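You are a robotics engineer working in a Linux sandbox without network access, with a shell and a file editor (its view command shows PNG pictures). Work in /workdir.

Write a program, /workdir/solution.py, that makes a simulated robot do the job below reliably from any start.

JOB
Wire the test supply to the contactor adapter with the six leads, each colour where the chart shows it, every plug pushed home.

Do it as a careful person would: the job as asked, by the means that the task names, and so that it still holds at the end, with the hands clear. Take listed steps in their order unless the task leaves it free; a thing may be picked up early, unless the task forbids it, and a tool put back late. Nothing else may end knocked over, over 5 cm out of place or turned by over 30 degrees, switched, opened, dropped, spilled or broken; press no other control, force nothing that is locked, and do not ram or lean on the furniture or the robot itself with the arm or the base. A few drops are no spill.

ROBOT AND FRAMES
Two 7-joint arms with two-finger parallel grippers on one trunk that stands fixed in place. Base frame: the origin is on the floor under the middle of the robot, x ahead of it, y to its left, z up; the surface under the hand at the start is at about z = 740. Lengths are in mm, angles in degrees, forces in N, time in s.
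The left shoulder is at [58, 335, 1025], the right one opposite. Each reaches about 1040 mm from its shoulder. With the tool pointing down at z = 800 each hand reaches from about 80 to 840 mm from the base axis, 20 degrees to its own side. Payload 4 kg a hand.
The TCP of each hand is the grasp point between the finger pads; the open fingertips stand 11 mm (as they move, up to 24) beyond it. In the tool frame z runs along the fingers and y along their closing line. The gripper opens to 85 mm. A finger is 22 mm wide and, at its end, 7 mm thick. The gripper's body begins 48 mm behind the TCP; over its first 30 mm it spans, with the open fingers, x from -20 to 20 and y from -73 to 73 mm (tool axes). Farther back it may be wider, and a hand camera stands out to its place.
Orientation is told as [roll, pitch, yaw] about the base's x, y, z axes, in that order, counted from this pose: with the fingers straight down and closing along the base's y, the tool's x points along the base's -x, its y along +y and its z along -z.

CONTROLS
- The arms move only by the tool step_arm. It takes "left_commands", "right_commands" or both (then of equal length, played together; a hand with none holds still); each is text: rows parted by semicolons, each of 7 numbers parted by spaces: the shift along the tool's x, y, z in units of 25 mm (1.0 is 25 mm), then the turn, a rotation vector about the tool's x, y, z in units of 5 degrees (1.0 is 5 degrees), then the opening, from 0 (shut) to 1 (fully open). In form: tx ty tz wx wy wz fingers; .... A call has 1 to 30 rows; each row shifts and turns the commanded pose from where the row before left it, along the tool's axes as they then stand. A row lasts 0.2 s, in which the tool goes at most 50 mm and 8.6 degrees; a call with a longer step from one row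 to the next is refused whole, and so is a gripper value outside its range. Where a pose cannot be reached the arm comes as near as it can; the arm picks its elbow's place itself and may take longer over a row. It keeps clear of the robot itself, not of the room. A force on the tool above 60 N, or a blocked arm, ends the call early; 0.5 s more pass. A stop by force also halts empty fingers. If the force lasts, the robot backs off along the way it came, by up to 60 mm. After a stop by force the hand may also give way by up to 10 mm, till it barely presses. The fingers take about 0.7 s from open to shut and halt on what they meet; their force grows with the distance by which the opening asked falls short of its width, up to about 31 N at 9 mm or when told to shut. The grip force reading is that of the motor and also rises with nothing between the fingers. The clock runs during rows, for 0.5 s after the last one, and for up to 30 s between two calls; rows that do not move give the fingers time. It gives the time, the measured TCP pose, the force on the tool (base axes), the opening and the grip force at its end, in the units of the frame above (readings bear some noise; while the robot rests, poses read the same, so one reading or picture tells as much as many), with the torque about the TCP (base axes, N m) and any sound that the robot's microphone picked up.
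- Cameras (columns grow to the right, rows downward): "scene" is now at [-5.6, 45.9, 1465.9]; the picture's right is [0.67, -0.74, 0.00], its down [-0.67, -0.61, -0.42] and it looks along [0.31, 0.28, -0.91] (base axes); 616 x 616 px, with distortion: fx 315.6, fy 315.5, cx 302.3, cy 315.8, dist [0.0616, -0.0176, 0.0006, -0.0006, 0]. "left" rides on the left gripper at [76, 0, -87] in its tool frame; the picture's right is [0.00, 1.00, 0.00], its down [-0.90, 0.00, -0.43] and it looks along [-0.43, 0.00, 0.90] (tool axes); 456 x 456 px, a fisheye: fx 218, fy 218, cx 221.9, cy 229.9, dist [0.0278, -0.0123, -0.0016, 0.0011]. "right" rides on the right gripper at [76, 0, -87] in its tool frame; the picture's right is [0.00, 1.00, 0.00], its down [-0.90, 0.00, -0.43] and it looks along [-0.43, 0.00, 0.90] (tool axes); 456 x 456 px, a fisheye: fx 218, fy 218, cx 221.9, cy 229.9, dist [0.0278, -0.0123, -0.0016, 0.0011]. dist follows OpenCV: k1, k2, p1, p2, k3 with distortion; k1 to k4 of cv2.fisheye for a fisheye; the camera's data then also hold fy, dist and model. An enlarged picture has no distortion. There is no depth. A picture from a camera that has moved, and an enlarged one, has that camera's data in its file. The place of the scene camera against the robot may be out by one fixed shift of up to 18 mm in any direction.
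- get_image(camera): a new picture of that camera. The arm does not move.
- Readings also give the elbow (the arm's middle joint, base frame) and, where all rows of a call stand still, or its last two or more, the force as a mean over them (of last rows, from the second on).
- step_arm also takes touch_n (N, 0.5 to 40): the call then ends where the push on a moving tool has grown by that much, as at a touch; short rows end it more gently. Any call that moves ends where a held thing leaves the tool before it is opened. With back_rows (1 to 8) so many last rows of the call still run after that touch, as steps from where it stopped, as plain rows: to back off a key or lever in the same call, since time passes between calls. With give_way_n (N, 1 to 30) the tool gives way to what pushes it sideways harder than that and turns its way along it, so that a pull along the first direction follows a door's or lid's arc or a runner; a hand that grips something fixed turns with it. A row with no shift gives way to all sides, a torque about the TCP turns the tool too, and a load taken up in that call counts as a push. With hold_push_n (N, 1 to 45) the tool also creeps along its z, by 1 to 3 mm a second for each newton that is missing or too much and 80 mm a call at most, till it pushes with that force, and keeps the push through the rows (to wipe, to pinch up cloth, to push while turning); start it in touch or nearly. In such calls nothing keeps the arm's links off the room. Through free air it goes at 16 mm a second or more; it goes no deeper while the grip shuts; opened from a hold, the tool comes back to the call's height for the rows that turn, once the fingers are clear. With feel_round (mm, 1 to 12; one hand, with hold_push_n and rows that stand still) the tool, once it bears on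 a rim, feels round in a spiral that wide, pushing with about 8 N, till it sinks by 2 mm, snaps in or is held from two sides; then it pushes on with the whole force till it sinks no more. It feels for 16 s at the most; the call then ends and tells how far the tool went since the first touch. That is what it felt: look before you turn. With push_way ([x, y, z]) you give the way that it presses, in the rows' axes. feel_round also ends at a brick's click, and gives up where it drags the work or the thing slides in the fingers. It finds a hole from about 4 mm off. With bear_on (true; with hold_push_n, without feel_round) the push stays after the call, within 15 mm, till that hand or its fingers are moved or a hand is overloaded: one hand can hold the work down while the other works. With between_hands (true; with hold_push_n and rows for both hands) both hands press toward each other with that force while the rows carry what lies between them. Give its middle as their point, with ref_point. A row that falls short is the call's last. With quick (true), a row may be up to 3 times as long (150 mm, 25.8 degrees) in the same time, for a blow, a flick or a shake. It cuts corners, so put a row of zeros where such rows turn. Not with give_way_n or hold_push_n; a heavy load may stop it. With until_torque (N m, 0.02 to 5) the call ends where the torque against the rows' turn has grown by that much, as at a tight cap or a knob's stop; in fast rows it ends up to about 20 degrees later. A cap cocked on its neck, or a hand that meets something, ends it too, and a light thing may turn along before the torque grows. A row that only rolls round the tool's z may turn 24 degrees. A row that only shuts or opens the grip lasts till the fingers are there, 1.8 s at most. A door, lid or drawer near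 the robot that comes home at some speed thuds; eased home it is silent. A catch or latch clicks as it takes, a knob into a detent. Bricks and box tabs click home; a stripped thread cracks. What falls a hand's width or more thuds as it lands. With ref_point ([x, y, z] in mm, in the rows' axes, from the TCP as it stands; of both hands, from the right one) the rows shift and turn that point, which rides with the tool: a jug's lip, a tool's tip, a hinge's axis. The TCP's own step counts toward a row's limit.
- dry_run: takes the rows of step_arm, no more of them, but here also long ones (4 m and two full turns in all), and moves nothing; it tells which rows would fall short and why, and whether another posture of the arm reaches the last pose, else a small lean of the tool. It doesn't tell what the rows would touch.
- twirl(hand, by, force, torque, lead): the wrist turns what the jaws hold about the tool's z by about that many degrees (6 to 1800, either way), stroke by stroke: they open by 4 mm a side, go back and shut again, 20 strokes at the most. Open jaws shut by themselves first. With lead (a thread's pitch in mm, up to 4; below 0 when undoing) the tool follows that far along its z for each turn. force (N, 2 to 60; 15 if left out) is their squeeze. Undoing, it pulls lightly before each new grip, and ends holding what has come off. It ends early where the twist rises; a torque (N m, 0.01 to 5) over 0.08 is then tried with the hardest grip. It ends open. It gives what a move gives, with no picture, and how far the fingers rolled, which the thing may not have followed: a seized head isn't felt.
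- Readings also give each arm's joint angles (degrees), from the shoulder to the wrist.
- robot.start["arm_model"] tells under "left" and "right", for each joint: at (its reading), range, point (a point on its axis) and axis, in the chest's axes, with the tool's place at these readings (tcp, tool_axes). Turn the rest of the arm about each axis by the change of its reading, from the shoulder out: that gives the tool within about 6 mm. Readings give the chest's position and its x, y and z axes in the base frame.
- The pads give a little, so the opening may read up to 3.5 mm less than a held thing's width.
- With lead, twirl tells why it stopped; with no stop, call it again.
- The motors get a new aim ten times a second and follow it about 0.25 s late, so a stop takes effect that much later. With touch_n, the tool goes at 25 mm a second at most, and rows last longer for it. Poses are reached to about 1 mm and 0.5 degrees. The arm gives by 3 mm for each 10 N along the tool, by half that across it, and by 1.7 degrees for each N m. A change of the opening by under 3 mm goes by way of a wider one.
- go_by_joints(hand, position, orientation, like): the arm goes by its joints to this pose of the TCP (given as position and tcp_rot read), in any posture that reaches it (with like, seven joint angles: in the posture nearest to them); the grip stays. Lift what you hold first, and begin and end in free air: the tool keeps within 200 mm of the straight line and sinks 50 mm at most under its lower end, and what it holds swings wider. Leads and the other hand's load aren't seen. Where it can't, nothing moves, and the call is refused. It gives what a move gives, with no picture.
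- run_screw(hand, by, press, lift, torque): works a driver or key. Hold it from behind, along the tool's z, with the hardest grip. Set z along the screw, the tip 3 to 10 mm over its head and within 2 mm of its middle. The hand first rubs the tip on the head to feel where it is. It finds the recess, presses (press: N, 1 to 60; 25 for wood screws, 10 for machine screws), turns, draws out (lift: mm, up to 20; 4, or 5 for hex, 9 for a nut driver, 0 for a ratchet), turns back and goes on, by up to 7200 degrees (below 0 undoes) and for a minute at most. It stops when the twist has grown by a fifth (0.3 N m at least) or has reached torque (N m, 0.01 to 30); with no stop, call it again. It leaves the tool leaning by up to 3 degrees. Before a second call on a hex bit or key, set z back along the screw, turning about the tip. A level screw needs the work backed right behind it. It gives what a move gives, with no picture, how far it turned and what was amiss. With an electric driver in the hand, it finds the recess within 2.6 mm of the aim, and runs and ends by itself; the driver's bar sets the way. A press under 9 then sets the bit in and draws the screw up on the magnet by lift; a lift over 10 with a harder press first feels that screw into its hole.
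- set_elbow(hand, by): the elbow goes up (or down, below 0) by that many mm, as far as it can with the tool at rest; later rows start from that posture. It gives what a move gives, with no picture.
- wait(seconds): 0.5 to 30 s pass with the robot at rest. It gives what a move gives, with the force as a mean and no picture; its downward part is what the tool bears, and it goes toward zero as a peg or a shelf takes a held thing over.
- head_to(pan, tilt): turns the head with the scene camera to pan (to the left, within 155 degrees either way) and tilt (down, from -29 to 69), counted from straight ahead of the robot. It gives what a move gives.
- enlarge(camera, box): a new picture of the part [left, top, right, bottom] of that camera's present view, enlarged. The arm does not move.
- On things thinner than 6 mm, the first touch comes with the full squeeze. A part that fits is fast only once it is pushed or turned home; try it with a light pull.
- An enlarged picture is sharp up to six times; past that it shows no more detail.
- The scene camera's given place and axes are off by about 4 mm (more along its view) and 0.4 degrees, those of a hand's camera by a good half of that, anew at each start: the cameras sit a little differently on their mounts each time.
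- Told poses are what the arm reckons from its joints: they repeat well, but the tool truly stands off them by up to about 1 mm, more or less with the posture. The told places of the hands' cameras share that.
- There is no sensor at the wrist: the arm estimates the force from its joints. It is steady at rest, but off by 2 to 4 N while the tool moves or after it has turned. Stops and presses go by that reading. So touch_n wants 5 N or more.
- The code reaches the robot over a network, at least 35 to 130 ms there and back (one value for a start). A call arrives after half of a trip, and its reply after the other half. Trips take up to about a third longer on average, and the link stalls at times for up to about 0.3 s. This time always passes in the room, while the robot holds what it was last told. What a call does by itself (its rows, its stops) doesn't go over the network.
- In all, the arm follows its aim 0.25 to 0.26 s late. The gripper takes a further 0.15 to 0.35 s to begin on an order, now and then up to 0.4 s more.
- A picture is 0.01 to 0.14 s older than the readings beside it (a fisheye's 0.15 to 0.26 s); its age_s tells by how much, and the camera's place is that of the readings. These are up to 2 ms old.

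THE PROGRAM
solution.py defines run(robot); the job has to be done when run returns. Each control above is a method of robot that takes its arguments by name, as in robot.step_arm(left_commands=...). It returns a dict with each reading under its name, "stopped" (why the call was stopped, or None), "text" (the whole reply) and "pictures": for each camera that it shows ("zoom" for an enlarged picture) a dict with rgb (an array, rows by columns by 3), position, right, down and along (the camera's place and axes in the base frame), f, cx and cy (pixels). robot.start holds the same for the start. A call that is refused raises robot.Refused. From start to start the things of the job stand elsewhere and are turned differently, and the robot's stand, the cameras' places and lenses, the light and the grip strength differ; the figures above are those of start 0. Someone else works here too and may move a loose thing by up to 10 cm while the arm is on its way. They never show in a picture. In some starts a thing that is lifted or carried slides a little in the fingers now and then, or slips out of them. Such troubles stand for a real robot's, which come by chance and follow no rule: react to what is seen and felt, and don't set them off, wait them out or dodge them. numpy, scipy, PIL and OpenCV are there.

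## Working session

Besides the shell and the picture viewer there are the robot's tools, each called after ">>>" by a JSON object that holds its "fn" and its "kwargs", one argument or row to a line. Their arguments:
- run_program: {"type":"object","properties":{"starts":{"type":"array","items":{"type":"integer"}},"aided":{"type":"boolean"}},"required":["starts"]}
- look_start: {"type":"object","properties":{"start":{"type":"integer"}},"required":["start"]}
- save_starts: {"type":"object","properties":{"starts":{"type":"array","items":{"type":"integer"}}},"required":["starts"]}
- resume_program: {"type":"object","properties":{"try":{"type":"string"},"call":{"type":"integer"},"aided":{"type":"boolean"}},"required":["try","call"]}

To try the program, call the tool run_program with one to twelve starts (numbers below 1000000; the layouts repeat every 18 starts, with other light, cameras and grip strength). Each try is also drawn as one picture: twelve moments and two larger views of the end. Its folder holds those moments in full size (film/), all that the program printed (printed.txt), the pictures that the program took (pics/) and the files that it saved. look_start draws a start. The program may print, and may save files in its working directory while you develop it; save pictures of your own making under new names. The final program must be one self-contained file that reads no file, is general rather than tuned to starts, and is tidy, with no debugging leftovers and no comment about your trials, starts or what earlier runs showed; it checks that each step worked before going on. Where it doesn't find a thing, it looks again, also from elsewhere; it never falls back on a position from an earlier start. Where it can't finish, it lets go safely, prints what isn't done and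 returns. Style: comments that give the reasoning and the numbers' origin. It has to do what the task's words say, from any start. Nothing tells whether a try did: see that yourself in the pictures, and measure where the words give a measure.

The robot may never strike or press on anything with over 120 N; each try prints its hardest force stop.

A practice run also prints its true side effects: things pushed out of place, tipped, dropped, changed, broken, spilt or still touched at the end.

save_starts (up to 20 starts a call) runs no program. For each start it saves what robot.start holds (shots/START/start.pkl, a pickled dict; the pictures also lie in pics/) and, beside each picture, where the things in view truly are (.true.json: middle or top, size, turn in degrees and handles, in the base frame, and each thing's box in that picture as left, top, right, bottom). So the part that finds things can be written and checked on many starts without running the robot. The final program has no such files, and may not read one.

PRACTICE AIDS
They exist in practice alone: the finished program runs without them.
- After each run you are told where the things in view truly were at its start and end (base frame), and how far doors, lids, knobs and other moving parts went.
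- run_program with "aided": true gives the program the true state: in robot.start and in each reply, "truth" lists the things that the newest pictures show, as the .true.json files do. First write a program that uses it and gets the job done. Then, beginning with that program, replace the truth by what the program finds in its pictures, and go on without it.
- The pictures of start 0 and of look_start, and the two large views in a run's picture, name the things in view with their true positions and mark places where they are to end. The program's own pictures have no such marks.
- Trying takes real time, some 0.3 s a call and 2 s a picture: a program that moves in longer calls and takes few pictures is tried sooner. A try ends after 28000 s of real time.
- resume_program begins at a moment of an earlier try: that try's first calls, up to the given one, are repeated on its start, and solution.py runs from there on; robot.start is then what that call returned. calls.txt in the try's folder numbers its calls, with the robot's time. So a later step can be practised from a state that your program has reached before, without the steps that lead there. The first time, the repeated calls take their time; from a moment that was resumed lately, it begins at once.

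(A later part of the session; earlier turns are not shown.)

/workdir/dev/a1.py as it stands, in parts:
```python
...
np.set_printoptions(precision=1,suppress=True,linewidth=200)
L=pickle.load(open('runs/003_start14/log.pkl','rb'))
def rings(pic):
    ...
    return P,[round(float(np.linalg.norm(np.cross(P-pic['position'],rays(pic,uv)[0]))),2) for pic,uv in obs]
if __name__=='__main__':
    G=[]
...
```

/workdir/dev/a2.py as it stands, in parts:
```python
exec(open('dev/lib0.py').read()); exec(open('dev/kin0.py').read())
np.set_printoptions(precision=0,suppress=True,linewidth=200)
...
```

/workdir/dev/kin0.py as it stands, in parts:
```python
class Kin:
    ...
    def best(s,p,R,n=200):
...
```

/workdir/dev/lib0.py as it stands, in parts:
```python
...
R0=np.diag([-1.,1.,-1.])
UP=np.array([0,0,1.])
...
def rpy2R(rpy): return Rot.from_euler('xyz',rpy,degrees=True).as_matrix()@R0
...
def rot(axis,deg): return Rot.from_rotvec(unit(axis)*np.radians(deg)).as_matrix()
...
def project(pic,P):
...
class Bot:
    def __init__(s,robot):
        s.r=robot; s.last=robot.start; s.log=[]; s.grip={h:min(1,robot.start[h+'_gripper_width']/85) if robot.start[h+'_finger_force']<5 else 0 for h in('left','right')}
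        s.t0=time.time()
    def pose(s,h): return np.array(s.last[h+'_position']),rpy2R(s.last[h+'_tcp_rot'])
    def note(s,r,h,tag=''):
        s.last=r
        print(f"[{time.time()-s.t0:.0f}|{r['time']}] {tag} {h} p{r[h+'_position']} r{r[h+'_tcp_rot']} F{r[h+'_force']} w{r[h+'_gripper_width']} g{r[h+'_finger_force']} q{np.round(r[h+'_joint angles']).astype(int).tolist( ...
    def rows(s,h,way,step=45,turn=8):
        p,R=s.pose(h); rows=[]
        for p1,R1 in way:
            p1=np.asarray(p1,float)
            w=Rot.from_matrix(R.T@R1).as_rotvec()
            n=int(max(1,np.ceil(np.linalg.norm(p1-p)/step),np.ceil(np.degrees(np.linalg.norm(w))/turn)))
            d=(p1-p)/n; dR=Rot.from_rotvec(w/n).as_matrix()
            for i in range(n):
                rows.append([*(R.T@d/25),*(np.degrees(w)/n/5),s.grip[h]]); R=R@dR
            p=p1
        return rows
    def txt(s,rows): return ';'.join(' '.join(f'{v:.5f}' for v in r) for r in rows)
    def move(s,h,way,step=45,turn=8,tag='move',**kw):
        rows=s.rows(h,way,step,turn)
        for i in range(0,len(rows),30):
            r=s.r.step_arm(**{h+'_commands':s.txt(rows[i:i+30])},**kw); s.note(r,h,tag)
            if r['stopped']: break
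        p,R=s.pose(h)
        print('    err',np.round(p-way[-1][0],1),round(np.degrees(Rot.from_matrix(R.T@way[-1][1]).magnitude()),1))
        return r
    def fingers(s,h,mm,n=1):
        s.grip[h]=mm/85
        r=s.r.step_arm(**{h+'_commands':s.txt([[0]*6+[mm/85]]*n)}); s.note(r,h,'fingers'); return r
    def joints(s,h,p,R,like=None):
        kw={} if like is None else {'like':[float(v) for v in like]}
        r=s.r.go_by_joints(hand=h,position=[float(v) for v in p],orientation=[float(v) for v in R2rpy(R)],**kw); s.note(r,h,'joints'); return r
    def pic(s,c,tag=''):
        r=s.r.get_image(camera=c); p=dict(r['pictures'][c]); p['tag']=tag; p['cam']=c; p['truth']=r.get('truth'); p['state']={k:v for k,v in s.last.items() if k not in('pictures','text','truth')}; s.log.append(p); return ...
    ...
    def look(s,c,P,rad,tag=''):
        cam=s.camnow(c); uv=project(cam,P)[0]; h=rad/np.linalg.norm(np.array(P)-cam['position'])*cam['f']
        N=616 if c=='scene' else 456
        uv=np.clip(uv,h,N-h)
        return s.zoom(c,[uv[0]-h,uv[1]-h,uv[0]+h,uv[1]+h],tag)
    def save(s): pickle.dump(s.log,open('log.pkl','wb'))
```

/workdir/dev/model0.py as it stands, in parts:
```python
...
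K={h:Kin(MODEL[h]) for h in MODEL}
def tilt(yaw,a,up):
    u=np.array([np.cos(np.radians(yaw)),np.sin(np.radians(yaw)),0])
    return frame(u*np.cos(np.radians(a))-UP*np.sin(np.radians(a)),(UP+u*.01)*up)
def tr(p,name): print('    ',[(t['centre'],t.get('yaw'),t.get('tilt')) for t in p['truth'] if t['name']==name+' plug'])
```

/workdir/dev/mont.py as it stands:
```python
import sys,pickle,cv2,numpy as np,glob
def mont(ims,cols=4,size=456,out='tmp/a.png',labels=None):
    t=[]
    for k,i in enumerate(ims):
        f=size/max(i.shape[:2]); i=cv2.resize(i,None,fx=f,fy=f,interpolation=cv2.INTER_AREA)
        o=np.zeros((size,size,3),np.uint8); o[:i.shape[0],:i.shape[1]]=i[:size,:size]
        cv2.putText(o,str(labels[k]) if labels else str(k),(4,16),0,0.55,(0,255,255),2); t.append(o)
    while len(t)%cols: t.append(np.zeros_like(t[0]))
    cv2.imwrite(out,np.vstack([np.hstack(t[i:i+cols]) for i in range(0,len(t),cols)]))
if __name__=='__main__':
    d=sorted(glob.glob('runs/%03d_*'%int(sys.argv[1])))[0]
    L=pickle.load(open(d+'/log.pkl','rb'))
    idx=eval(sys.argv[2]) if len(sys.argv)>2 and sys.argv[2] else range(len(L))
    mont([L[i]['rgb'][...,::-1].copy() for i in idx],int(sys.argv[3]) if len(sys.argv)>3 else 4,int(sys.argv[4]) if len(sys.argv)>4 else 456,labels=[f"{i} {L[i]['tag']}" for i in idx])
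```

View /workdir/tmp/a.png

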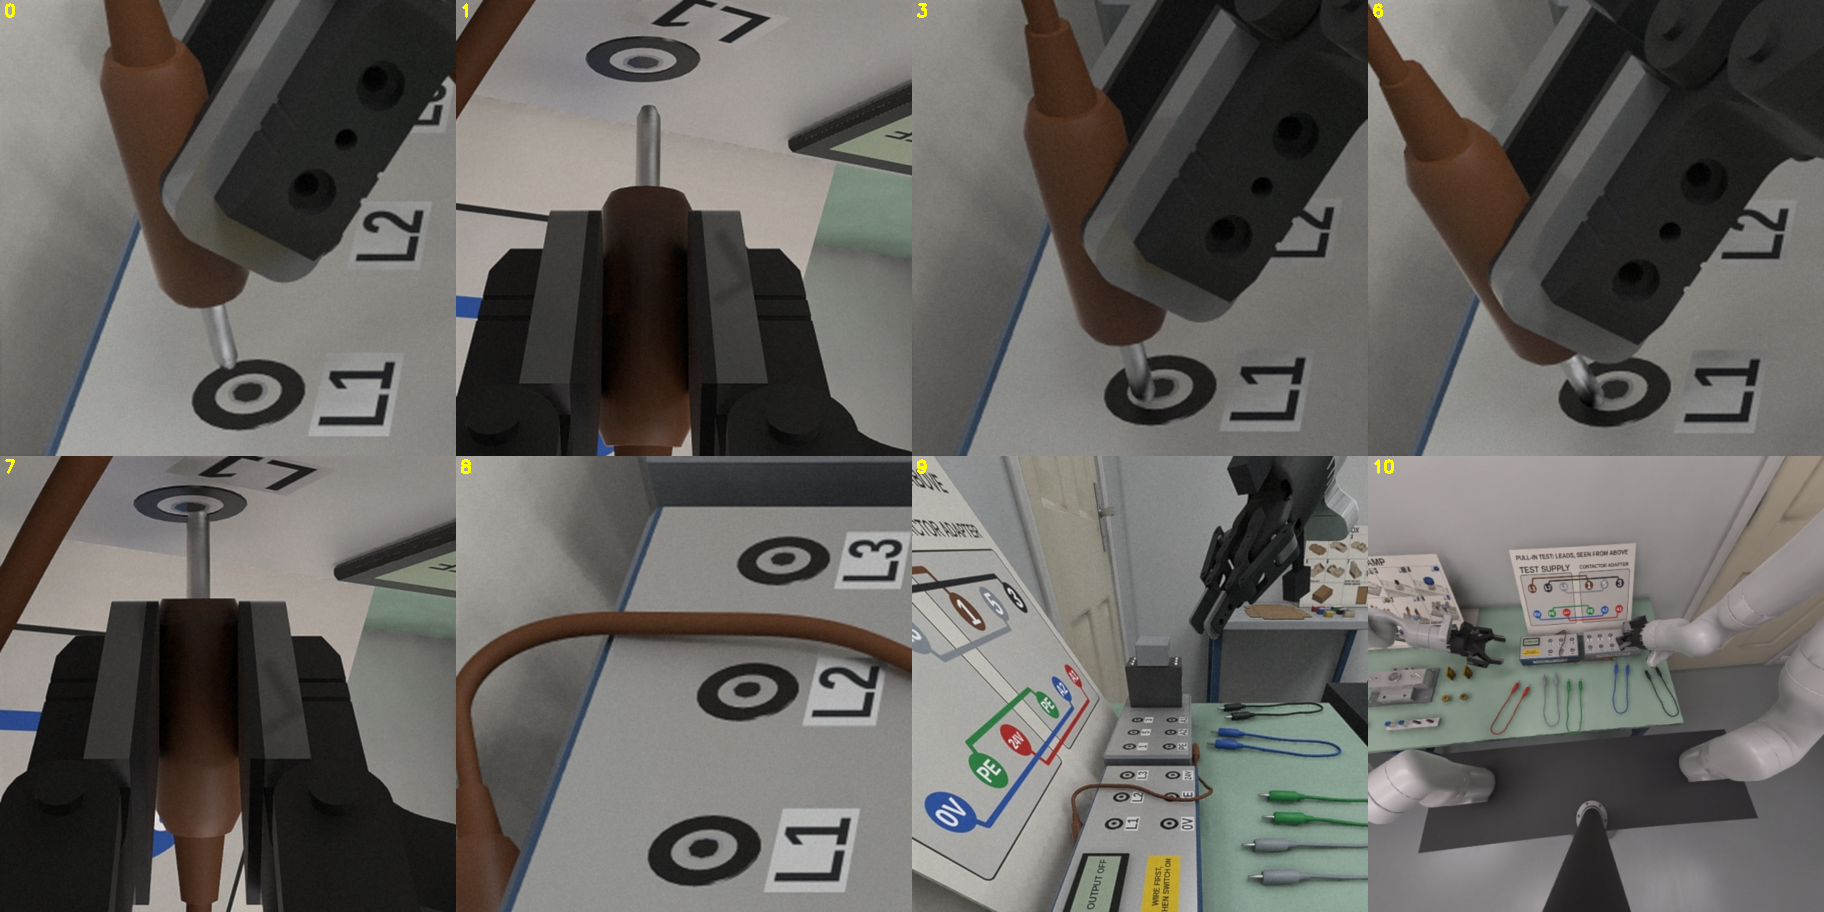

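```bash
cd /workdir; python3 - <<'EOF'
s=open('dev/lib0.py').read()
s=s.replace("        s.t0=time.time()\n","        s.t0=time.time(); s.cmd={h:s.pose(h) for h in('left','right')}\n")
s=s.replace("        p,R=s.pose(h); rows=[]","        p,R=s.cmd[h]; rows=[]")
s=s.replace("        p,R=s.pose(h)\n        print('    err'","        p,R=s.pose(h)\n        s.cmd[h]=(p,R) if r['stopped'] or np.linalg.norm(p-way[-1][0])>15 else (np.array(way[-1][0],float),way[-1][1])\n        print('    err'")
s=s.replace("s.note(r,h,'joints'); return r","s.note(r,h,'joints'); s.cmd[h]=(np.array(p,float),R); return r")
s=s.replace(" pics={list(r.get('pictures',{}))}","")
open('dev/lib0.py','w').write(s)
EOF
cat > dev/e5.py <<'EOF'
def run(robot):
    b=Bot(robot)
    try:
        h='left'
        R=rpy2R([0,0,-3]); p=np.array([368,51,765.5])
        b.grip[h]=30/85
        b.move(h,[(p+[0,0,30],R)]); b.move(h,[(p,R)],step=10)
        b.fingers(h,0)
        R2=tilt(45,50,-1); p2=[300,-120,880]
        b.joints('right',p2,R2,K['right'].best(p2,R2)[0])
        for z in (900,1030,1100,1180):
            b.move(h,[([368,30,z],R)],step=25)
            tr(b.pic('right'),'green')
        for i in range(8):
            r=robot.wait(seconds=0.5); print(r['time'],end=''); tr(r,'green')
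        b.pic('scene')
        b.move(h,[([440,0,1200],R)],step=45)
        for i in range(12):
            r=robot.wait(seconds=0.5); print(r['time'],end=''); tr(r,'green')
        tr(b.pic('right'),'green'); b.pic('left'); b.pic('scene')
    finally: b.save()
EOF
cat dev/lib0.py dev/kin0.py dev/model0.py dev/e5.py > solution.py
```

```text
(no output)
```

>>> {"fn": "run_program", "kwargs": {
  "starts": [14],
  "aided": true
}}

```text
start 14: the program crashed; ended at 5 s after 4 calls; force stops 0; side effects: green test lead a is still touched; picture: runs/007_start14/film.png
truly, at the start (base frame, mm): red lead middle [275.0, 273.0, 743.0]; red plug middle [381.0, 245.0, 746.0], turned -117.0 degrees; red plug middle [361.0, 205.0, 746.0], turned -117.0 degrees; grey lead middle [291.0, 116.0, 743.0]; grey plug middle [398.0, 140.0, 746.0], turned -89.0 degrees; grey plug middle [399.0, 96.0, 746.0], turned -89.0 degrees; green lead middle [261.0, 36.0, 743.0]; green plug middle [370.0, 51.0, 746.0], turned -93.0 degrees; green plug middle [367.0, 7.0, 746.0], turned -93.0 degrees; brown lead middle [314.0, -72.0, 743.0]; brown plug middle [422.0, -52.0, 746.0], turned -91.0 degrees; brown plug middle [421.0, -96.0, 746.0], turned -91.0 degrees; blue lead middle [317.0, -137.0, 743.0]; blue plug middle [427.0, -135.0, 746.0], turned -100.0 degrees; blue plug middle [419.0, -178.0, 746.0], turned -100.0 degrees; black lead middle [291.0, -297.0, 743.0]
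truly, at the end (base frame, mm): red lead middle [275.0, 273.0, 743.0]; red plug middle [381.0, 245.0, 746.0], turned -117.0 degrees; red plug middle [361.0, 205.0, 746.0], turned -117.0 degrees; grey lead middle [291.0, 116.0, 743.0]; grey plug middle [398.0, 140.0, 746.0], turned -89.0 degrees; grey plug middle [399.0, 96.0, 746.0], turned -89.0 degrees; green lead middle [261.0, 36.0, 743.0]; green plug middle [370.0, 51.0, 746.0], turned -93.0 degrees; green plug middle [367.0, 7.0, 746.0], turned -93.0 degrees; brown lead middle [314.0, -72.0, 743.0]; brown plug middle [422.0, -52.0, 746.0], turned -91.0 degrees; brown plug middle [421.0, -96.0, 746.0], turned -91.0 degrees; blue lead middle [317.0, -137.0, 743.0]; blue plug middle [427.0, -135.0, 746.0], turned -100.0 degrees; blue plug middle [419.0, -178.0, 746.0], turned -100.0 degrees; black lead middle [291.0, -297.0, 743.0]
[2|2.3] move left p[367.3, 51.0, 795.0] r[0.3, 0.2, -3.0] F[-0.3, 0.7, 0.3] w30.0 g0.2 q[29, 37, -19, 111, 20, 36, 122] stop=None
    err [-0.7  0.  -0.5] 0.4
[3|3.4] move left p[368.0, 51.1, 765.6] r[0.2, 0.2, -3.0] F[-1.2, -0.3, 0.3] w30.0 g0.1 q[30, 41, -17, 112, 22, 31, 120] stop=None
    err [0.  0.1 0.1] 0.3
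[4|4.6] fingers left p[367.9, 51.0, 765.7] r[0.2, 0.2, -2.9] F[-1.3, -0.3, 0.6] w12.7 g37.0 q[30, 41, -17, 112, 22, 31, 120] stop=None
Traceback (most recent call last):
  File "solution.py", line 132, in run
    b.joints('right',p2,R2,K['right'].best(p2,R2)[0])
    ~~~~~~~~^^^^^^^^^^^^^^^^^^^^^^^^^^^^^^^^^^^^^^^^^
  File "solution.py", line 71, in joints
    r=s.r.go_by_joints(hand=h,position=[float(v) for v in p],orientation=[float(v) for v in R2rpy(R)],**kw); s.note(r,h,'joints'); s.cmd[h]=(np.array(p,float),R); return r
Refused: it found no way there; nothing moved
```

```bash
cd /workdir; python3 dev/mont.py 7 "" 4
```

```text
Traceback (most recent call last):
  File "/workdir/dev/mont.py", line 14, in <module>
    mont([L[i]['rgb'][...,::-1].copy() for i in idx],int(sys.argv[3]) if len(sys.argv)>3 else 4,int(sys.argv[4]) if len(sys.argv)>4 else 456,labels=[f"{i} {L[i]['tag']}" for i in idx])
    ~~~~^^^^^^^^^^^^^^^^^^^^^^^^^^^^^^^^^^^^^^^^^^^^^^^^^^^^^^^^^^^^^^^^^^^^^^^^^^^^^^^^^^^^^^^^^^^^^^^^^^^^^^^^^^^^^^^^^^^^^^^^^^^^^^^^^^^^^^^^^^^^^^^^^^^^^^^^^^^^^^^^^^^^^^^^^^^^^^^^
  File "/workdir/dev/mont.py", line 9, in mont
    cv2.imwrite(out,np.vstack([np.hstack(t[i:i+cols]) for i in range(0,len(t),cols)]))
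                    ~~~~~~~~~^^^^^^^^^^^^^^^^^^^^^^^^^^^^^^^^^^^^^^^^^^^^^^^^^^^^^^^^
    return _nx.concatenate(arrs, 0, dtype=dtype, casting=casting)
           ~~~~~~~~~~~~~~~^^^^^^^^^^^^^^^^^^^^^^^^^^^^^^^^^^^^^^^
ValueError: need at least one array to concatenate
```

View /workdir/tmp/a.png

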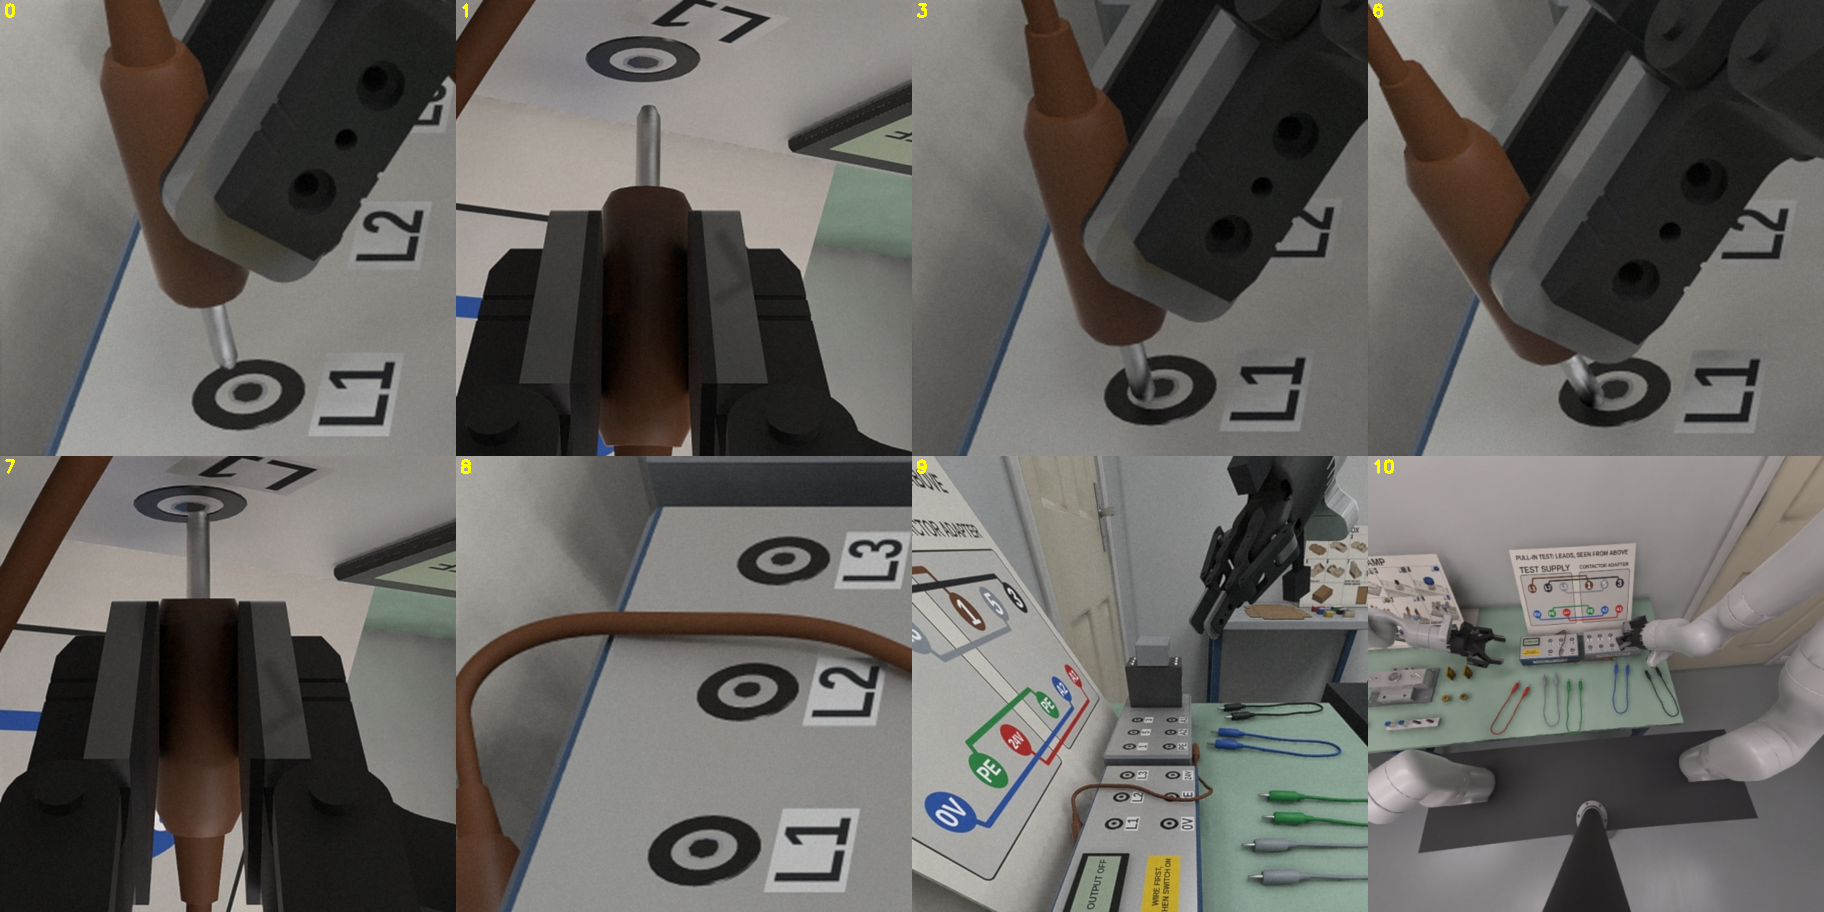

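```bash
cd /workdir; sed -i 's/R2=tilt(45,50,-1); p2=\[300,-120,880\]/R2=tilt(90,50,-1); p2=[400,-130,880]/' dev/e5.py; cat dev/lib0.py dev/kin0.py dev/model0.py dev/e5.py > solution.py
```

```text
(no output)
```

>>> {"fn": "run_program", "kwargs": {
  "starts": [14],
  "aided": true
}}

```text
start 14: the program ran to its end; ended at 43 s after 37 calls; force stops 0; side effects: green test lead a is still touched; picture: runs/008_start14/film.png
truly, at the start (base frame, mm): red lead middle [275.0, 273.0, 743.0]; red plug middle [381.0, 245.0, 746.0], turned -117.0 degrees; red plug middle [361.0, 205.0, 746.0], turned -117.0 degrees; grey lead middle [291.0, 116.0, 743.0]; grey plug middle [398.0, 140.0, 746.0], turned -89.0 degrees; grey plug middle [399.0, 96.0, 746.0], turned -89.0 degrees; green lead middle [261.0, 36.0, 743.0]; green plug middle [370.0, 51.0, 746.0], turned -93.0 degrees; green plug middle [367.0, 7.0, 746.0], turned -93.0 degrees; brown lead middle [314.0, -72.0, 743.0]; brown plug middle [422.0, -52.0, 746.0], turned -91.0 degrees; brown plug middle [421.0, -96.0, 746.0], turned -91.0 degrees; blue lead middle [317.0, -137.0, 743.0]; blue plug middle [427.0, -135.0, 746.0], turned -100.0 degrees; blue plug middle [419.0, -178.0, 746.0], turned -100.0 degrees; black lead middle [291.0, -297.0, 743.0]
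truly, at the end (base frame, mm): red lead middle [275.0, 273.0, 743.0]; red plug middle [381.0, 245.0, 746.0], turned -117.0 degrees; red plug middle [361.0, 205.0, 746.0], turned -117.0 degrees; grey lead middle [291.0, 116.0, 743.0]; grey plug middle [398.0, 140.0, 746.0], turned -89.0 degrees; grey plug middle [399.0, 96.0, 746.0], turned -89.0 degrees; green lead middle [373.0, 7.0, 1037.0]; green plug middle [442.0, -1.0, 1181.0], turned -93.0 degrees; green plug middle [360.0, -8.0, 850.0], turned 94.0 degrees; brown lead middle [314.0, -72.0, 743.0]; brown plug middle [422.0, -52.0, 746.0], turned -91.0 degrees; brown plug middle [421.0, -96.0, 746.0], turned -91.0 degrees; blue lead middle [317.0, -137.0, 743.0]; blue plug middle [427.0, -135.0, 746.0], turned -100.0 degrees; blue plug middle [419.0, -178.0, 746.0], turned -100.0 degrees; black lead middle [291.0, -297.0, 743.0]
, 30.0, 1030.7] r[0.0, 0.0, -3.0] F[1.2, 1.4, -0.6] w12.5 g36.9 q[24, 20, -28, 87, 10, 75, 130] stop=None
    err [-0.6  0.   0.7] 0.0
     [([369.0, 29.0, 1012.0], -93.0, 91), ([372.0, -2.0, 756.0], 154.0, 58)]
[30|19.3] move left p[367.7, 29.8, 1100.6] r[0.1, 0.0, -3.0] F[1.0, 2.2, -0.2] w12.5 g37.1 q[24, 18, -29, 77, 9, 87, 131] stop=None
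    err [-0.3 -0.2  0.6] 0.1
     [([370.0, 29.0, 1081.0], -93.0, 91), ([227.0, 44.0, 768.0], 91.0, 11)]
[33|20.7] move left p[367.6, 29.9, 1180.6] r[0.1, 0.0, -3.0] F[1.4, 0.9, -2.5] w12.5 g36.8 q[26, 19, -29, 61, 9, 102, 131] stop=None
    err [-0.4 -0.1  0.6] 0.1
     [([370.0, 30.0, 1161.0], -93.0, 91), ([273.0, 37.0, 834.0], 92.0, 3)]
21.8     [([370.0, 30.0, 1161.0], -93.0, 91), ([279.0, 37.0, 832.0], 93.0, 2)]
22.8     [([370.0, 30.0, 1161.0], -93.0, 91), ([289.0, 34.0, 831.0], 93.0, 0)]
23.9     [([370.0, 30.0, 1161.0], -93.0, 91), ([300.0, 29.0, 830.0], 94.0, 2)]
24.9     [([370.0, 30.0, 1161.0], -93.0, 91), ([309.0, 24.0, 829.0], 95.0, 4)]
25.9     [([370.0, 30.0, 1161.0], -93.0, 91), ([305.0, 27.0, 829.0], 94.0, 3)]
27.0     [([370.0, 30.0, 1161.0], -93.0, 91), ([299.0, 29.0, 830.0], 94.0, 2)]
28.0     [([370.0, 30.0, 1161.0], -93.0, 91), ([299.0, 29.0, 830.0], 94.0, 2)]
29.1     [([370.0, 30.0, 1161.0], -93.0, 91), ([299.0, 29.0, 830.0], 94.0, 2)]
[53|30.1] move left p[440.5, -0.2, 1199.4] r[0.1, 0.0, -3.0] F[0.5, 1.6, -0.4] w12.5 g36.6 q[32, 33, -27, 36, 16, 114, 135] stop=None
    err [ 0.5 -0.2 -0.6] 0.1
31.1     [([442.0, -1.0, 1181.0], -93.0, 91), ([405.0, -14.0, 849.0], 96.0, 9)]
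32.2     [([442.0, -1.0, 1181.0], -93.0, 91), ([393.0, -8.0, 848.0], 95.0, 6)]
33.2     [([442.0, -1.0, 1181.0], -93.0, 91), ([379.0, 0.0, 848.0], 93.0, 3)]
34.2     [([442.0, -1.0, 1181.0], -93.0, 91), ([367.0, 5.0, 849.0], 92.0, 1)]
35.3     [([442.0, -1.0, 1181.0], -93.0, 91), ([358.0, 8.0, 850.0], 92.0, 1)]
36.3     [([442.0, -1.0, 1181.0], -93.0, 91), ([349.0, 8.0, 851.0], 92.0, 3)]
37.4     [([442.0, -1.0, 1181.0], -93.0, 91), ([347.0, 4.0, 851.0], 92.0, 3)]
38.4     [([442.0, -1.0, 1181.0], -93.0, 91), ([348.0, -1.0, 851.0], 93.0, 3)]
39.4     [([442.0, -1.0, 1181.0], -93.0, 91), ([355.0, -6.0, 850.0], 94.0, 2)]
40.5     [([442.0, -1.0, 1181.0], -93.0, 91), ([364.0, -8.0, 849.0], 94.0, 2)]
41.5     [([442.0, -1.0, 1181.0], -93.0, 91), ([373.0, -7.0, 849.0], 94.0, 3)]
42.7     [([442.0, -1.0, 1181.0], -93.0, 91), ([371.0, -7.0, 849.0], 94.0, 2)]
     [([442.0, -1.0, 1181.0], -93.0, 91), ([367.0, -8.0, 849.0], 94.0, 2)]
```

```bash
cd /workdir; python3 dev/mont.py 8 "[0,1,3,4,6,7]" 3 400; head -16 runs/008*/printed.txt | cut -c1-150
```

```text
[2|2.3] move left p[367.3, 51.0, 795.0] r[0.3, 0.2, -3.0] F[-0.3, 0.7, 0.3] w30.0 g0.2 q[29, 37, -19, 111, 20, 36, 122] stop=None
    err [-0.7  0.  -0.5] 0.4
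[3|3.4] move left p[368.0, 51.1, 765.6] r[0.2, 0.2, -3.0] F[-1.2, -0.3, 0.3] w30.0 g0.1 q[30, 41, -17, 112, 22, 31, 120] stop=None
    err [0.  0.1 0.1] 0.3
[4|4.6] fingers left p[367.9, 51.0, 765.7] r[0.2, 0.2, -2.9] F[-1.3, -0.3, 0.6] w12.7 g37.0 q[30, 41, -17, 112, 22, 31, 120] stop=None
[16|14.5] joints right p[400.0, -130.3, 879.8] r[-0.2, -40.1, 90.0] F[-3.2, -1.3, 2.7] w85.2 g0.0 q[0, 28, 0, 125, -62, 47, -38] stop=None
[20|16.2] move left p[368.1, 29.7, 900.5] r[0.1, 0.0, -3.0] F[-0.9, 0.2, -0.1] w12.5 g36.9 q[27, 28, -25, 102, 14, 53, 125] stop=None
    err [ 0.1 -0.3  0.5] 0.1
     [([370.0, 29.0, 881.0], -93.0, 91), ([367.0, 1.0, 747.0], -94.0, 90)]
[26|18.0] move left p[367.4, 30.0, 1030.7] r[0.0, 0.0, -3.0] F[1.2, 1.4, -0.6] w12.5 g36.9 q[24, 20, -28, 87, 10, 75, 130] stop=None
    err [-0.6  0.   0.7] 0.0
     [([369.0, 29.0, 1012.0], -93.0, 91), ([372.0, -2.0, 756.0], 154.0, 58)]
[30|19.3] move left p[367.7, 29.8, 1100.6] r[0.1, 0.0, -3.0] F[1.0, 2.2, -0.2] w12.5 g37.1 q[24, 18, -29, 77, 9, 87, 131] stop=None
    err [-0.3 -0.2  0.6] 0.1
     [([370.0, 29.0, 1081.0], -93.0, 91), ([227.0, 44.0, 768.0], 91.0, 11)]
[33|20.7] move left p[367.6, 29.9, 1180.6] r[0.1, 0.0, -3.0] F[1.4, 0.9, -2.5] w12.5 g36.8 q[26, 19, -29, 61, 9, 102, 131] stop=None
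```

View /workdir/tmp/a.png

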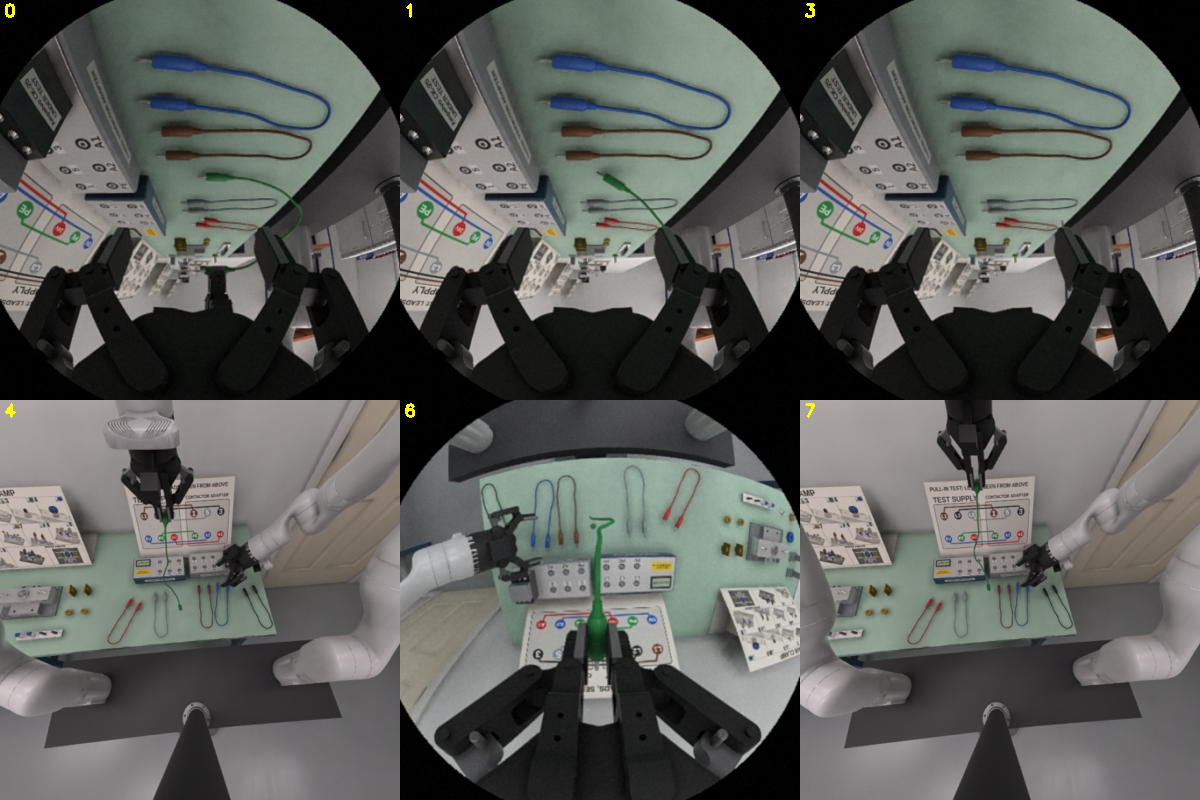

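```bash
cd /workdir; cat > dev/a3.py <<'EOF'
exec(open('dev/lib0.py').read())
def rect(pic,O,a,b,ra,rb,s=2.5,grid=20):
    A,B=np.meshgrid(np.arange(ra[0],ra[1],1/s),np.arange(rb[0],rb[1],1/s))
    uv=project(pic,O+A.reshape(-1,1)*a+B.reshape(-1,1)*b).reshape(*A.shape,2).astype(np.float32)
    im=cv2.remap(pic['rgb'][...,::-1].copy(),uv[...,0],uv[...,1],cv2.INTER_LINEAR)
    im=(255*(im/255.)**.6).astype(np.uint8)
    if grid:
        o=im.copy()
        for x in range(int(np.ceil(ra[0]/grid))*grid,ra[1],grid): cv2.line(o,(int((x-ra[0])*s),0),(int((x-ra[0])*s),9999),(0,0,255)); cv2.putText(im,str(x),(int((x-ra[0])*s)+1,10),0,.4,(255,0,0))
        for y in range(int(np.ceil(rb[0]/grid))*grid,rb[1],grid): cv2.line(o,(0,int((y-rb[0])*s)),(9999,int((y-rb[0])*s)),(0,0,255)); cv2.putText(im,str(y),(0,int((y-rb[0])*s)-1),0,.4,(255,0,0))
        im=cv2.addWeighted(im,.75,o,.25,0)
    return im
if __name__=='__main__':
    L=pickle.load(open('runs/005_start14/log.pkl','rb')); L4=pickle.load(open('runs/004_start14/log.pkl','rb')); L6=pickle.load(open('runs/006_start14/log.pkl','rb')); L3=pickle.load(open('runs/003_start14/log.pkl','rb'))
    def tool(p,h): return np.array(p['state'][h+'_position']),rpy2R(p['state'][h+'_tcp_rot'])
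    p,R=tool(L[2],'right'); a=rect(L[2],p,R[:,0],R[:,2],(-80,130),(-220,40))
    p,R=tool(L3[9],'left'); b=rect(L3[9],p,R[:,1],R[:,2],(-90,90),(-220,40))
    c=rect(L6[9],np.array([532,-173,785.]),np.array([-1,0,0]),-UP,(-70,70),(-120,10))
    d=rect(L4[4],np.array([497,-124,785.]),np.array([0,-1,0]),-UP,(0,140),(-120,10))
    e=rect(L[6],*(lambda p,R:(p+R[:,0]*10,R[:,1],R[:,2]))(*tool(L[6],'right')),(-90,90),(-90,40))
    f=rect(L4[4],*(lambda p,R:(p+R[:,0]*10,R[:,1],R[:,2]))(*tool(L4[4],'right')),(-90,90),(-90,40))
    cv2.imwrite('tmp/a.png',np.hstack([a,b,np.vstack([e,f]),np.vstack([c,d])]))
EOF
python3 dev/a3.py
```

```text
(no output)
```

View /workdir/tmp/a.png

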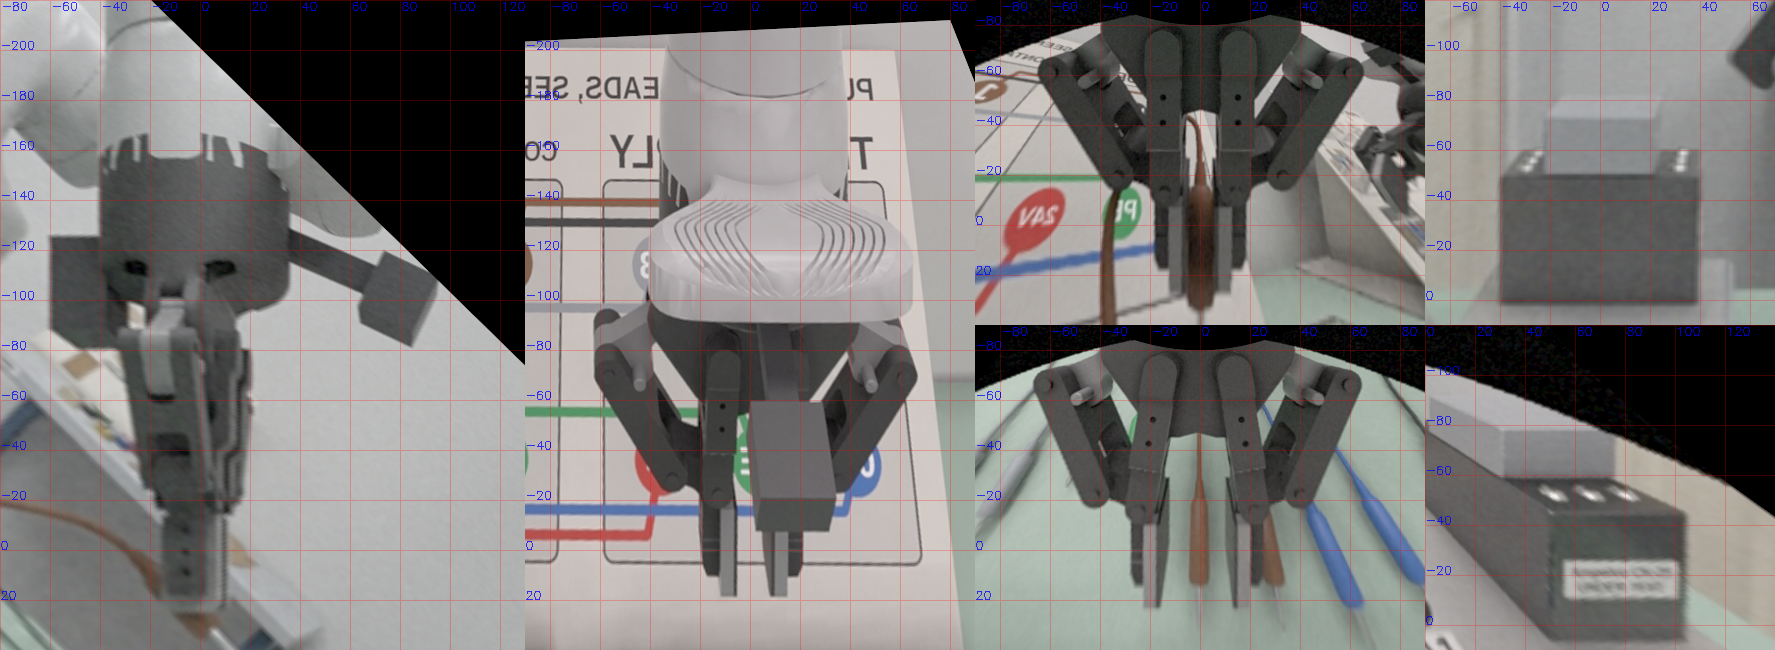

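```bash
cd /workdir; cat > dev/lib1.py <<'EOF'
G=np.array([0,0,10.])
def hdir(a): return np.array([np.cos(np.radians(a)),np.sin(np.radians(a)),0])
def axes(ps): return rot(UP,ps[3])@rot([0,1,0],-ps[4])@R0
def tcp(ps): return ps[:3]-axes(ps)@G
def P5(p,h,t): return np.array([*p,h,t],float)
class Bot2(Bot):
    def __init__(s,robot):
        super().__init__(robot); s.ps={}
        for h in ('left','right'):
            p,R=s.pose(h); psi=np.degrees(np.arctan2(-R[0,1],R[1,1])); q=s.last[h+'_joint angles']; sg=1 if h=='left' else -1
            est=-sg*(q[0]+q[2]+q[4]+q[6])-180
            psi+=360*round((est-psi)/360)
            s.ps[h]=P5(p+R@G,psi,np.degrees(np.arctan2(R[:,2]@hdir(psi),-R[2,2])))
        print(s.ps)
    def go(s,secs=0,smooth=False,hold=0,quiet=False,**kw):
        tg={h:np.array(kw.pop(h),float) for h in('left','right') if h in kw}
        need=max(max(np.linalg.norm(t[:3]-s.ps[h][:3])/46,np.linalg.norm(t[3:]-s.ps[h][3:])/8.3) for h,t in tg.items())
        n=int(max(1,np.ceil(need*(2 if smooth else 1)),round(secs/.2)))
        f=np.arange(n+1)/n
        if smooth: f=f-np.sin(2*np.pi*f)/(2*np.pi)
        rows={}
        for h,t in tg.items():
            W=[s.ps[h]+(t-s.ps[h])*k for k in f]
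            rows[h]=[[*(axes(a).T@(tcp(b)-tcp(a))/25),*(Rot.from_matrix(axes(a).T@axes(b)).as_rotvec(degrees=True)/5),s.grip[h]] for a,b in zip(W,W[1:])]+[[0]*6+[s.grip[h]]]*hold
        for i in range(0,n+hold,30):
            r=s.r.step_arm(**{h+'_commands':s.txt(rows[h][i:i+30]) for h in rows},**kw); s.last=r
            if r['stopped']: break
        for h,t in tg.items():
            p,R=s.pose(h); e=p+R@G-t[:3]; ea=np.degrees(Rot.from_matrix(R.T@axes(t)).magnitude())
            if not quiet or np.linalg.norm(e)>2.5: print(f"[{time.time()-s.t0:.0f}|{r['time']}] {h[0]} {np.round(t).astype(int).tolist()} e{np.round(e,1).tolist()} {ea:.1f} F{r[h+'_force']} w{r[h+'_gripper_width']} q{np.round(r[h+'_joint angles']).astype(int).tolist()} {(r['stopped'] or '')[:90]}")
            if r['stopped']:
                d=t-s.ps[h]; t=s.ps[h]+d*((p+R@G-s.ps[h][:3])@d[:3])/(d[:3]@d[:3]+1e-9)
            s.ps[h]=t
        return r
    def fingers(s,h,mm,n=1):
        s.grip[h]=mm/85
        s.last=s.r.step_arm(**{h+'_commands':s.txt([[0]*6+[mm/85]]*n)}); return s.last
    def plugs(s,name): return [t for t in s.last['truth'] if t['name']==name+' plug']
EOF
cat > dev/e6.py <<'EOF'
HEAD={'left':-55,'right':15}
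def other(h): return 'left' if h=='right' else 'right'
def settle(b,name,n=4):
    P=[]
    for i in range(n):
        b.last=b.r.step_arm(left_commands=b.txt([[0]*6+[b.grip['left']]]))
        t=min(b.plugs(name),key=lambda t:t['centre'][2]); P.append(t['centre']+[t['tilt']])
    print('   swing',P); return np.mean(P,0)[:3]
def both(b,name,h,S):
    o=other(h)
    b.last=b.r.get_image(camera='scene')|{k:v for k,v in b.last.items() if k!='truth'}
    A,B=sorted(b.plugs(name),key=lambda t:t['centre'][1]*(1 if h=='right' else -1))
    yaw=A['yaw']+90; pa=np.array(A['centre'])-2*hdir(yaw); pa[2]=755.3
    tipB=np.array(B['centre'])+29*hdir(B['yaw']+90)
    b.grip[h]=30/85; b.grip[o]=60/85
    b.go(**{h:P5(pa+[0,0,150],yaw-180,0),o:P5(S-hdir(HEAD[o]+(-30 if o=='left' else 75))*220+[60,0,60],HEAD[o]+(-20 if o=='left' else -30),25)})
    b.go(**{h:P5(pa,yaw-180,0)},smooth=True); b.fingers(h,0)
    top=tipB-85*hdir(HEAD[h]); top[2]=1030
    b.go(**{h:P5(pa+[0,0,100],yaw-180,0)},quiet=True)
    b.go(**{h:P5(top,HEAD[h],30)}); tr(b.last,name)
    for z in (1050,1070,1090,1110):
        top[2]=z; b.go(**{h:P5(top,HEAD[h],30)},secs=.8,quiet=True); tr(b.last,name)
    top=S-85*hdir(HEAD[h])+[0,0,310]
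    b.go(**{h:P5(top,HEAD[h],30),o:P5(S-hdir(HEAD[o])*40+[0,0,40],HEAD[o],45)},secs=3.2,smooth=True)
    P=settle(b,name); b.look(o,P,70,'hang')
    b.go(**{o:P5(P+[0,0,7],HEAD[o],45)},secs=1,smooth=True); b.fingers(o,0); tr(b.look(o,P,35,'caught'),name)
    b.go(**{o:P5(S+[0,0,120]-80*hdir(HEAD[o]+(30 if o=='right' else -30)),HEAD[o],30),h:P5(S+[0,0,140]-110*hdir(HEAD[h]+(30 if h=='right' else -30)),HEAD[h],40)})
    b.go(**{o:P5(S+[0,0,295]-75*hdir(HEAD[o]),HEAD[o],15),h:P5(S-hdir(HEAD[h])*10,HEAD[h],45)})
    tr(b.pic('scene'),name)
    b.fingers(h,30)
    P=settle(b,name); b.look(h,P,50,'hang2')
    b.go(**{h:P5(P+[0,0,7],HEAD[h],45)},secs=.6); b.fingers(h,0); tr(b.look(h,P,35,'caught'),name)
def run(robot):
    b=Bot2(robot)
    try:
        both(b,'brown','left',np.array([420,0,830.]))
    finally: b.save()
EOF
cat dev/lib0.py dev/kin0.py dev/model0.py dev/lib1.py dev/e6.py > solution.py
```

```text
(no output)
```

>>> {"fn": "run_program", "kwargs": {
  "starts": [14],
  "aided": true
}}

```text
start 14: the program ran to its end; ended at 38 s after 31 calls; force stops 0; side effects: brown test lead a is still touched; brown test lead b is still touched; picture: runs/009_start14/film.png
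truly, at the start (base frame, mm): red lead middle [275.0, 273.0, 743.0]; red plug middle [381.0, 245.0, 746.0], turned -117.0 degrees; red plug middle [361.0, 205.0, 746.0], turned -117.0 degrees; grey lead middle [291.0, 116.0, 743.0]; grey plug middle [398.0, 140.0, 746.0], turned -89.0 degrees; grey plug middle [399.0, 96.0, 746.0], turned -89.0 degrees; green lead middle [261.0, 36.0, 743.0]; green plug middle [370.0, 51.0, 746.0], turned -93.0 degrees; green plug middle [367.0, 7.0, 746.0], turned -93.0 degrees; brown lead middle [314.0, -72.0, 743.0]; brown plug middle [422.0, -52.0, 746.0], turned -91.0 degrees; brown plug middle [421.0, -96.0, 746.0], turned -91.0 degrees; blue lead middle [317.0, -137.0, 743.0]; blue plug middle [427.0, -135.0, 746.0], turned -100.0 degrees; blue plug middle [419.0, -178.0, 746.0], turned -100.0 degrees; black lead middle [291.0, -297.0, 743.0]
truly, at the end (base frame, mm): red lead middle [275.0, 273.0, 743.0]; red plug middle [381.0, 245.0, 746.0], turned -117.0 degrees; red plug middle [361.0, 205.0, 746.0], turned -117.0 degrees; grey lead middle [291.0, 116.0, 743.0]; grey plug middle [398.0, 140.0, 746.0], turned -89.0 degrees; grey plug middle [399.0, 96.0, 746.0], turned -89.0 degrees; green lead middle [261.0, 36.0, 743.0]; green plug middle [370.0, 51.0, 746.0], turned -93.0 degrees; green plug middle [367.0, 7.0, 746.0], turned -93.0 degrees; brown lead middle [399.0, 10.0, 1013.0]; brown plug middle [405.0, 11.0, 825.0], turned -101.0 degrees; brown plug middle [344.0, -20.0, 1120.0], turned -136.0 degrees; blue lead middle [317.0, -137.0, 743.0]; blue plug middle [427.0, -135.0, 746.0], turned -100.0 degrees; blue plug middle [419.0, -178.0, 746.0], turned -100.0 degrees; black lead middle [291.0, -297.0,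 743.0]
{'left': array([ 446.2,  110.8, 1084.8, -360. ,    0. ]), 'right': array([ 4.63582547e+02, -2.83600000e+02,  1.07240002e+03,  0.00000000e+00,
       -1.00000000e-01])}
[6|5.0] l [420, -52, 905, -181, 0] e[0.2, -0.1, -1.3] 0.2 F[1.1, 4.3, 0.7] w30.0 q[54, 36, 13, 82, -8, 64, -39] 
[6|5.0] r [480, -220, 890, -15, 25] e[0.4, -0.8, -0.5] 0.4 F[0.2, 0.8, 2.1] w60.5 q[-12, 27, -51, 122, 67, 43, 79] 
[7|7.0] l [420, -52, 755, -181, 0] e[-0.1, -0.6, -0.9] 0.3 F[1.5, 3.8, 1.2] w30.0 q[52, 48, 10, 90, -10, 43, -37] 
[19|13.3] l [401, -27, 1030, -55, 30] e[0.9, -0.2, -0.6] 0.2 F[-0.6, 1.8, 0.6] w12.5 q[84, 9, 49, 110, -25, 38, -146] 
     [([403.0, -29.0, 1022.0], 35.0, 60), ([456.0, -111.0, 768.0], -124.0, 15)]
     [([403.0, -30.0, 1041.0], 35.0, 60), ([456.0, -107.0, 769.0], -124.0, 8)]
     [([403.0, -29.0, 1061.0], 35.0, 60), ([455.0, -104.0, 769.0], -124.0, 0)]
     [([403.0, -29.0, 1081.0], 35.0, 60), ([445.0, -84.0, 777.0], -138.0, 3)]
     [([403.0, -30.0, 1101.0], 35.0, 60), ([448.0, -90.0, 796.0], -139.0, 1)]
[36|22.4] l [371, 70, 1140, -55, 30] e[1.2, -0.7, -1.2] 0.1 F[0.4, 2.1, -1.3] w12.5 q[84, -13, 42, 104, 2, 57, -166] 
[36|22.4] r [381, -10, 870, 15, 45] e[0.5, -0.4, -0.4] 0.3 F[3.5, -0.1, -0.6] w60.5 q[33, 38, -48, 135, 105, 64, 32] 
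   swing [[415.0, 12.0, 824.0, 2], [415.0, 12.0, 824.0, 2], [415.0, 12.0, 824.0, 2], [415.0, 12.0, 824.0, 2]]
[43|26.9] r [415, 12, 831, 15, 45] e[1.3, -0.4, -0.7] 0.1 F[2.4, 1.9, -0.6] w60.5 q[33, 46, -44, 130, 113, 65, 31] 
     [([374.0, 67.0, 1131.0], 35.0, 60), ([415.0, 12.0, 824.0], -139.0, 0)]
[49|30.1] l [410, 110, 970, -55, 40] e[0.4, -1.2, -0.9] 0.2 F[0.1, 3.1, 0.2] w12.5 q[116, -20, 90, 136, -10, 10, -136] 
[49|30.1] r [363, -57, 950, 15, 30] e[0.9, -0.6, -0.5] 0.2 F[4.6, 1.1, 1.1] w13.7 q[-3, 22, -76, 125, 66, 50, 81] 
[53|31.7] l [414, 8, 830, -55, 45] e[0.3, -1.2, -0.3] 0.2 F[-1.2, 2.4, 2.0] w12.5 q[173, -47, 132, 142, -13, -39, -130] 
[53|31.7] r [348, -19, 1125, 15, 15] e[0.6, -0.5, -1.2] 0.2 F[3.3, -0.7, -2.0] w13.7 q[-3, 26, -89, 84, 40, 89, 112] 
     [([417.0, 3.0, 823.0], 35.0, 45), ([344.0, -20.0, 1119.0], -136.0, 30)]
   swing [[408.0, 6.0, 827.0, 10], [408.0, 6.0, 827.0, 10], [408.0, 6.0, 827.0, 10], [408.0, 6.0, 827.0, 10]]
[64|37.0] l [408, 6, 834, -55, 45] e[0.5, -0.7, -1.1] 0.2 F[-0.2, 2.7, 0.5] w30.5 q[174, -46, 131, 143, -14, -40, -130] 
     [([405.0, 11.0, 825.0], -101.0, 4), ([344.0, -20.0, 1120.0], -136.0, 30)]
```

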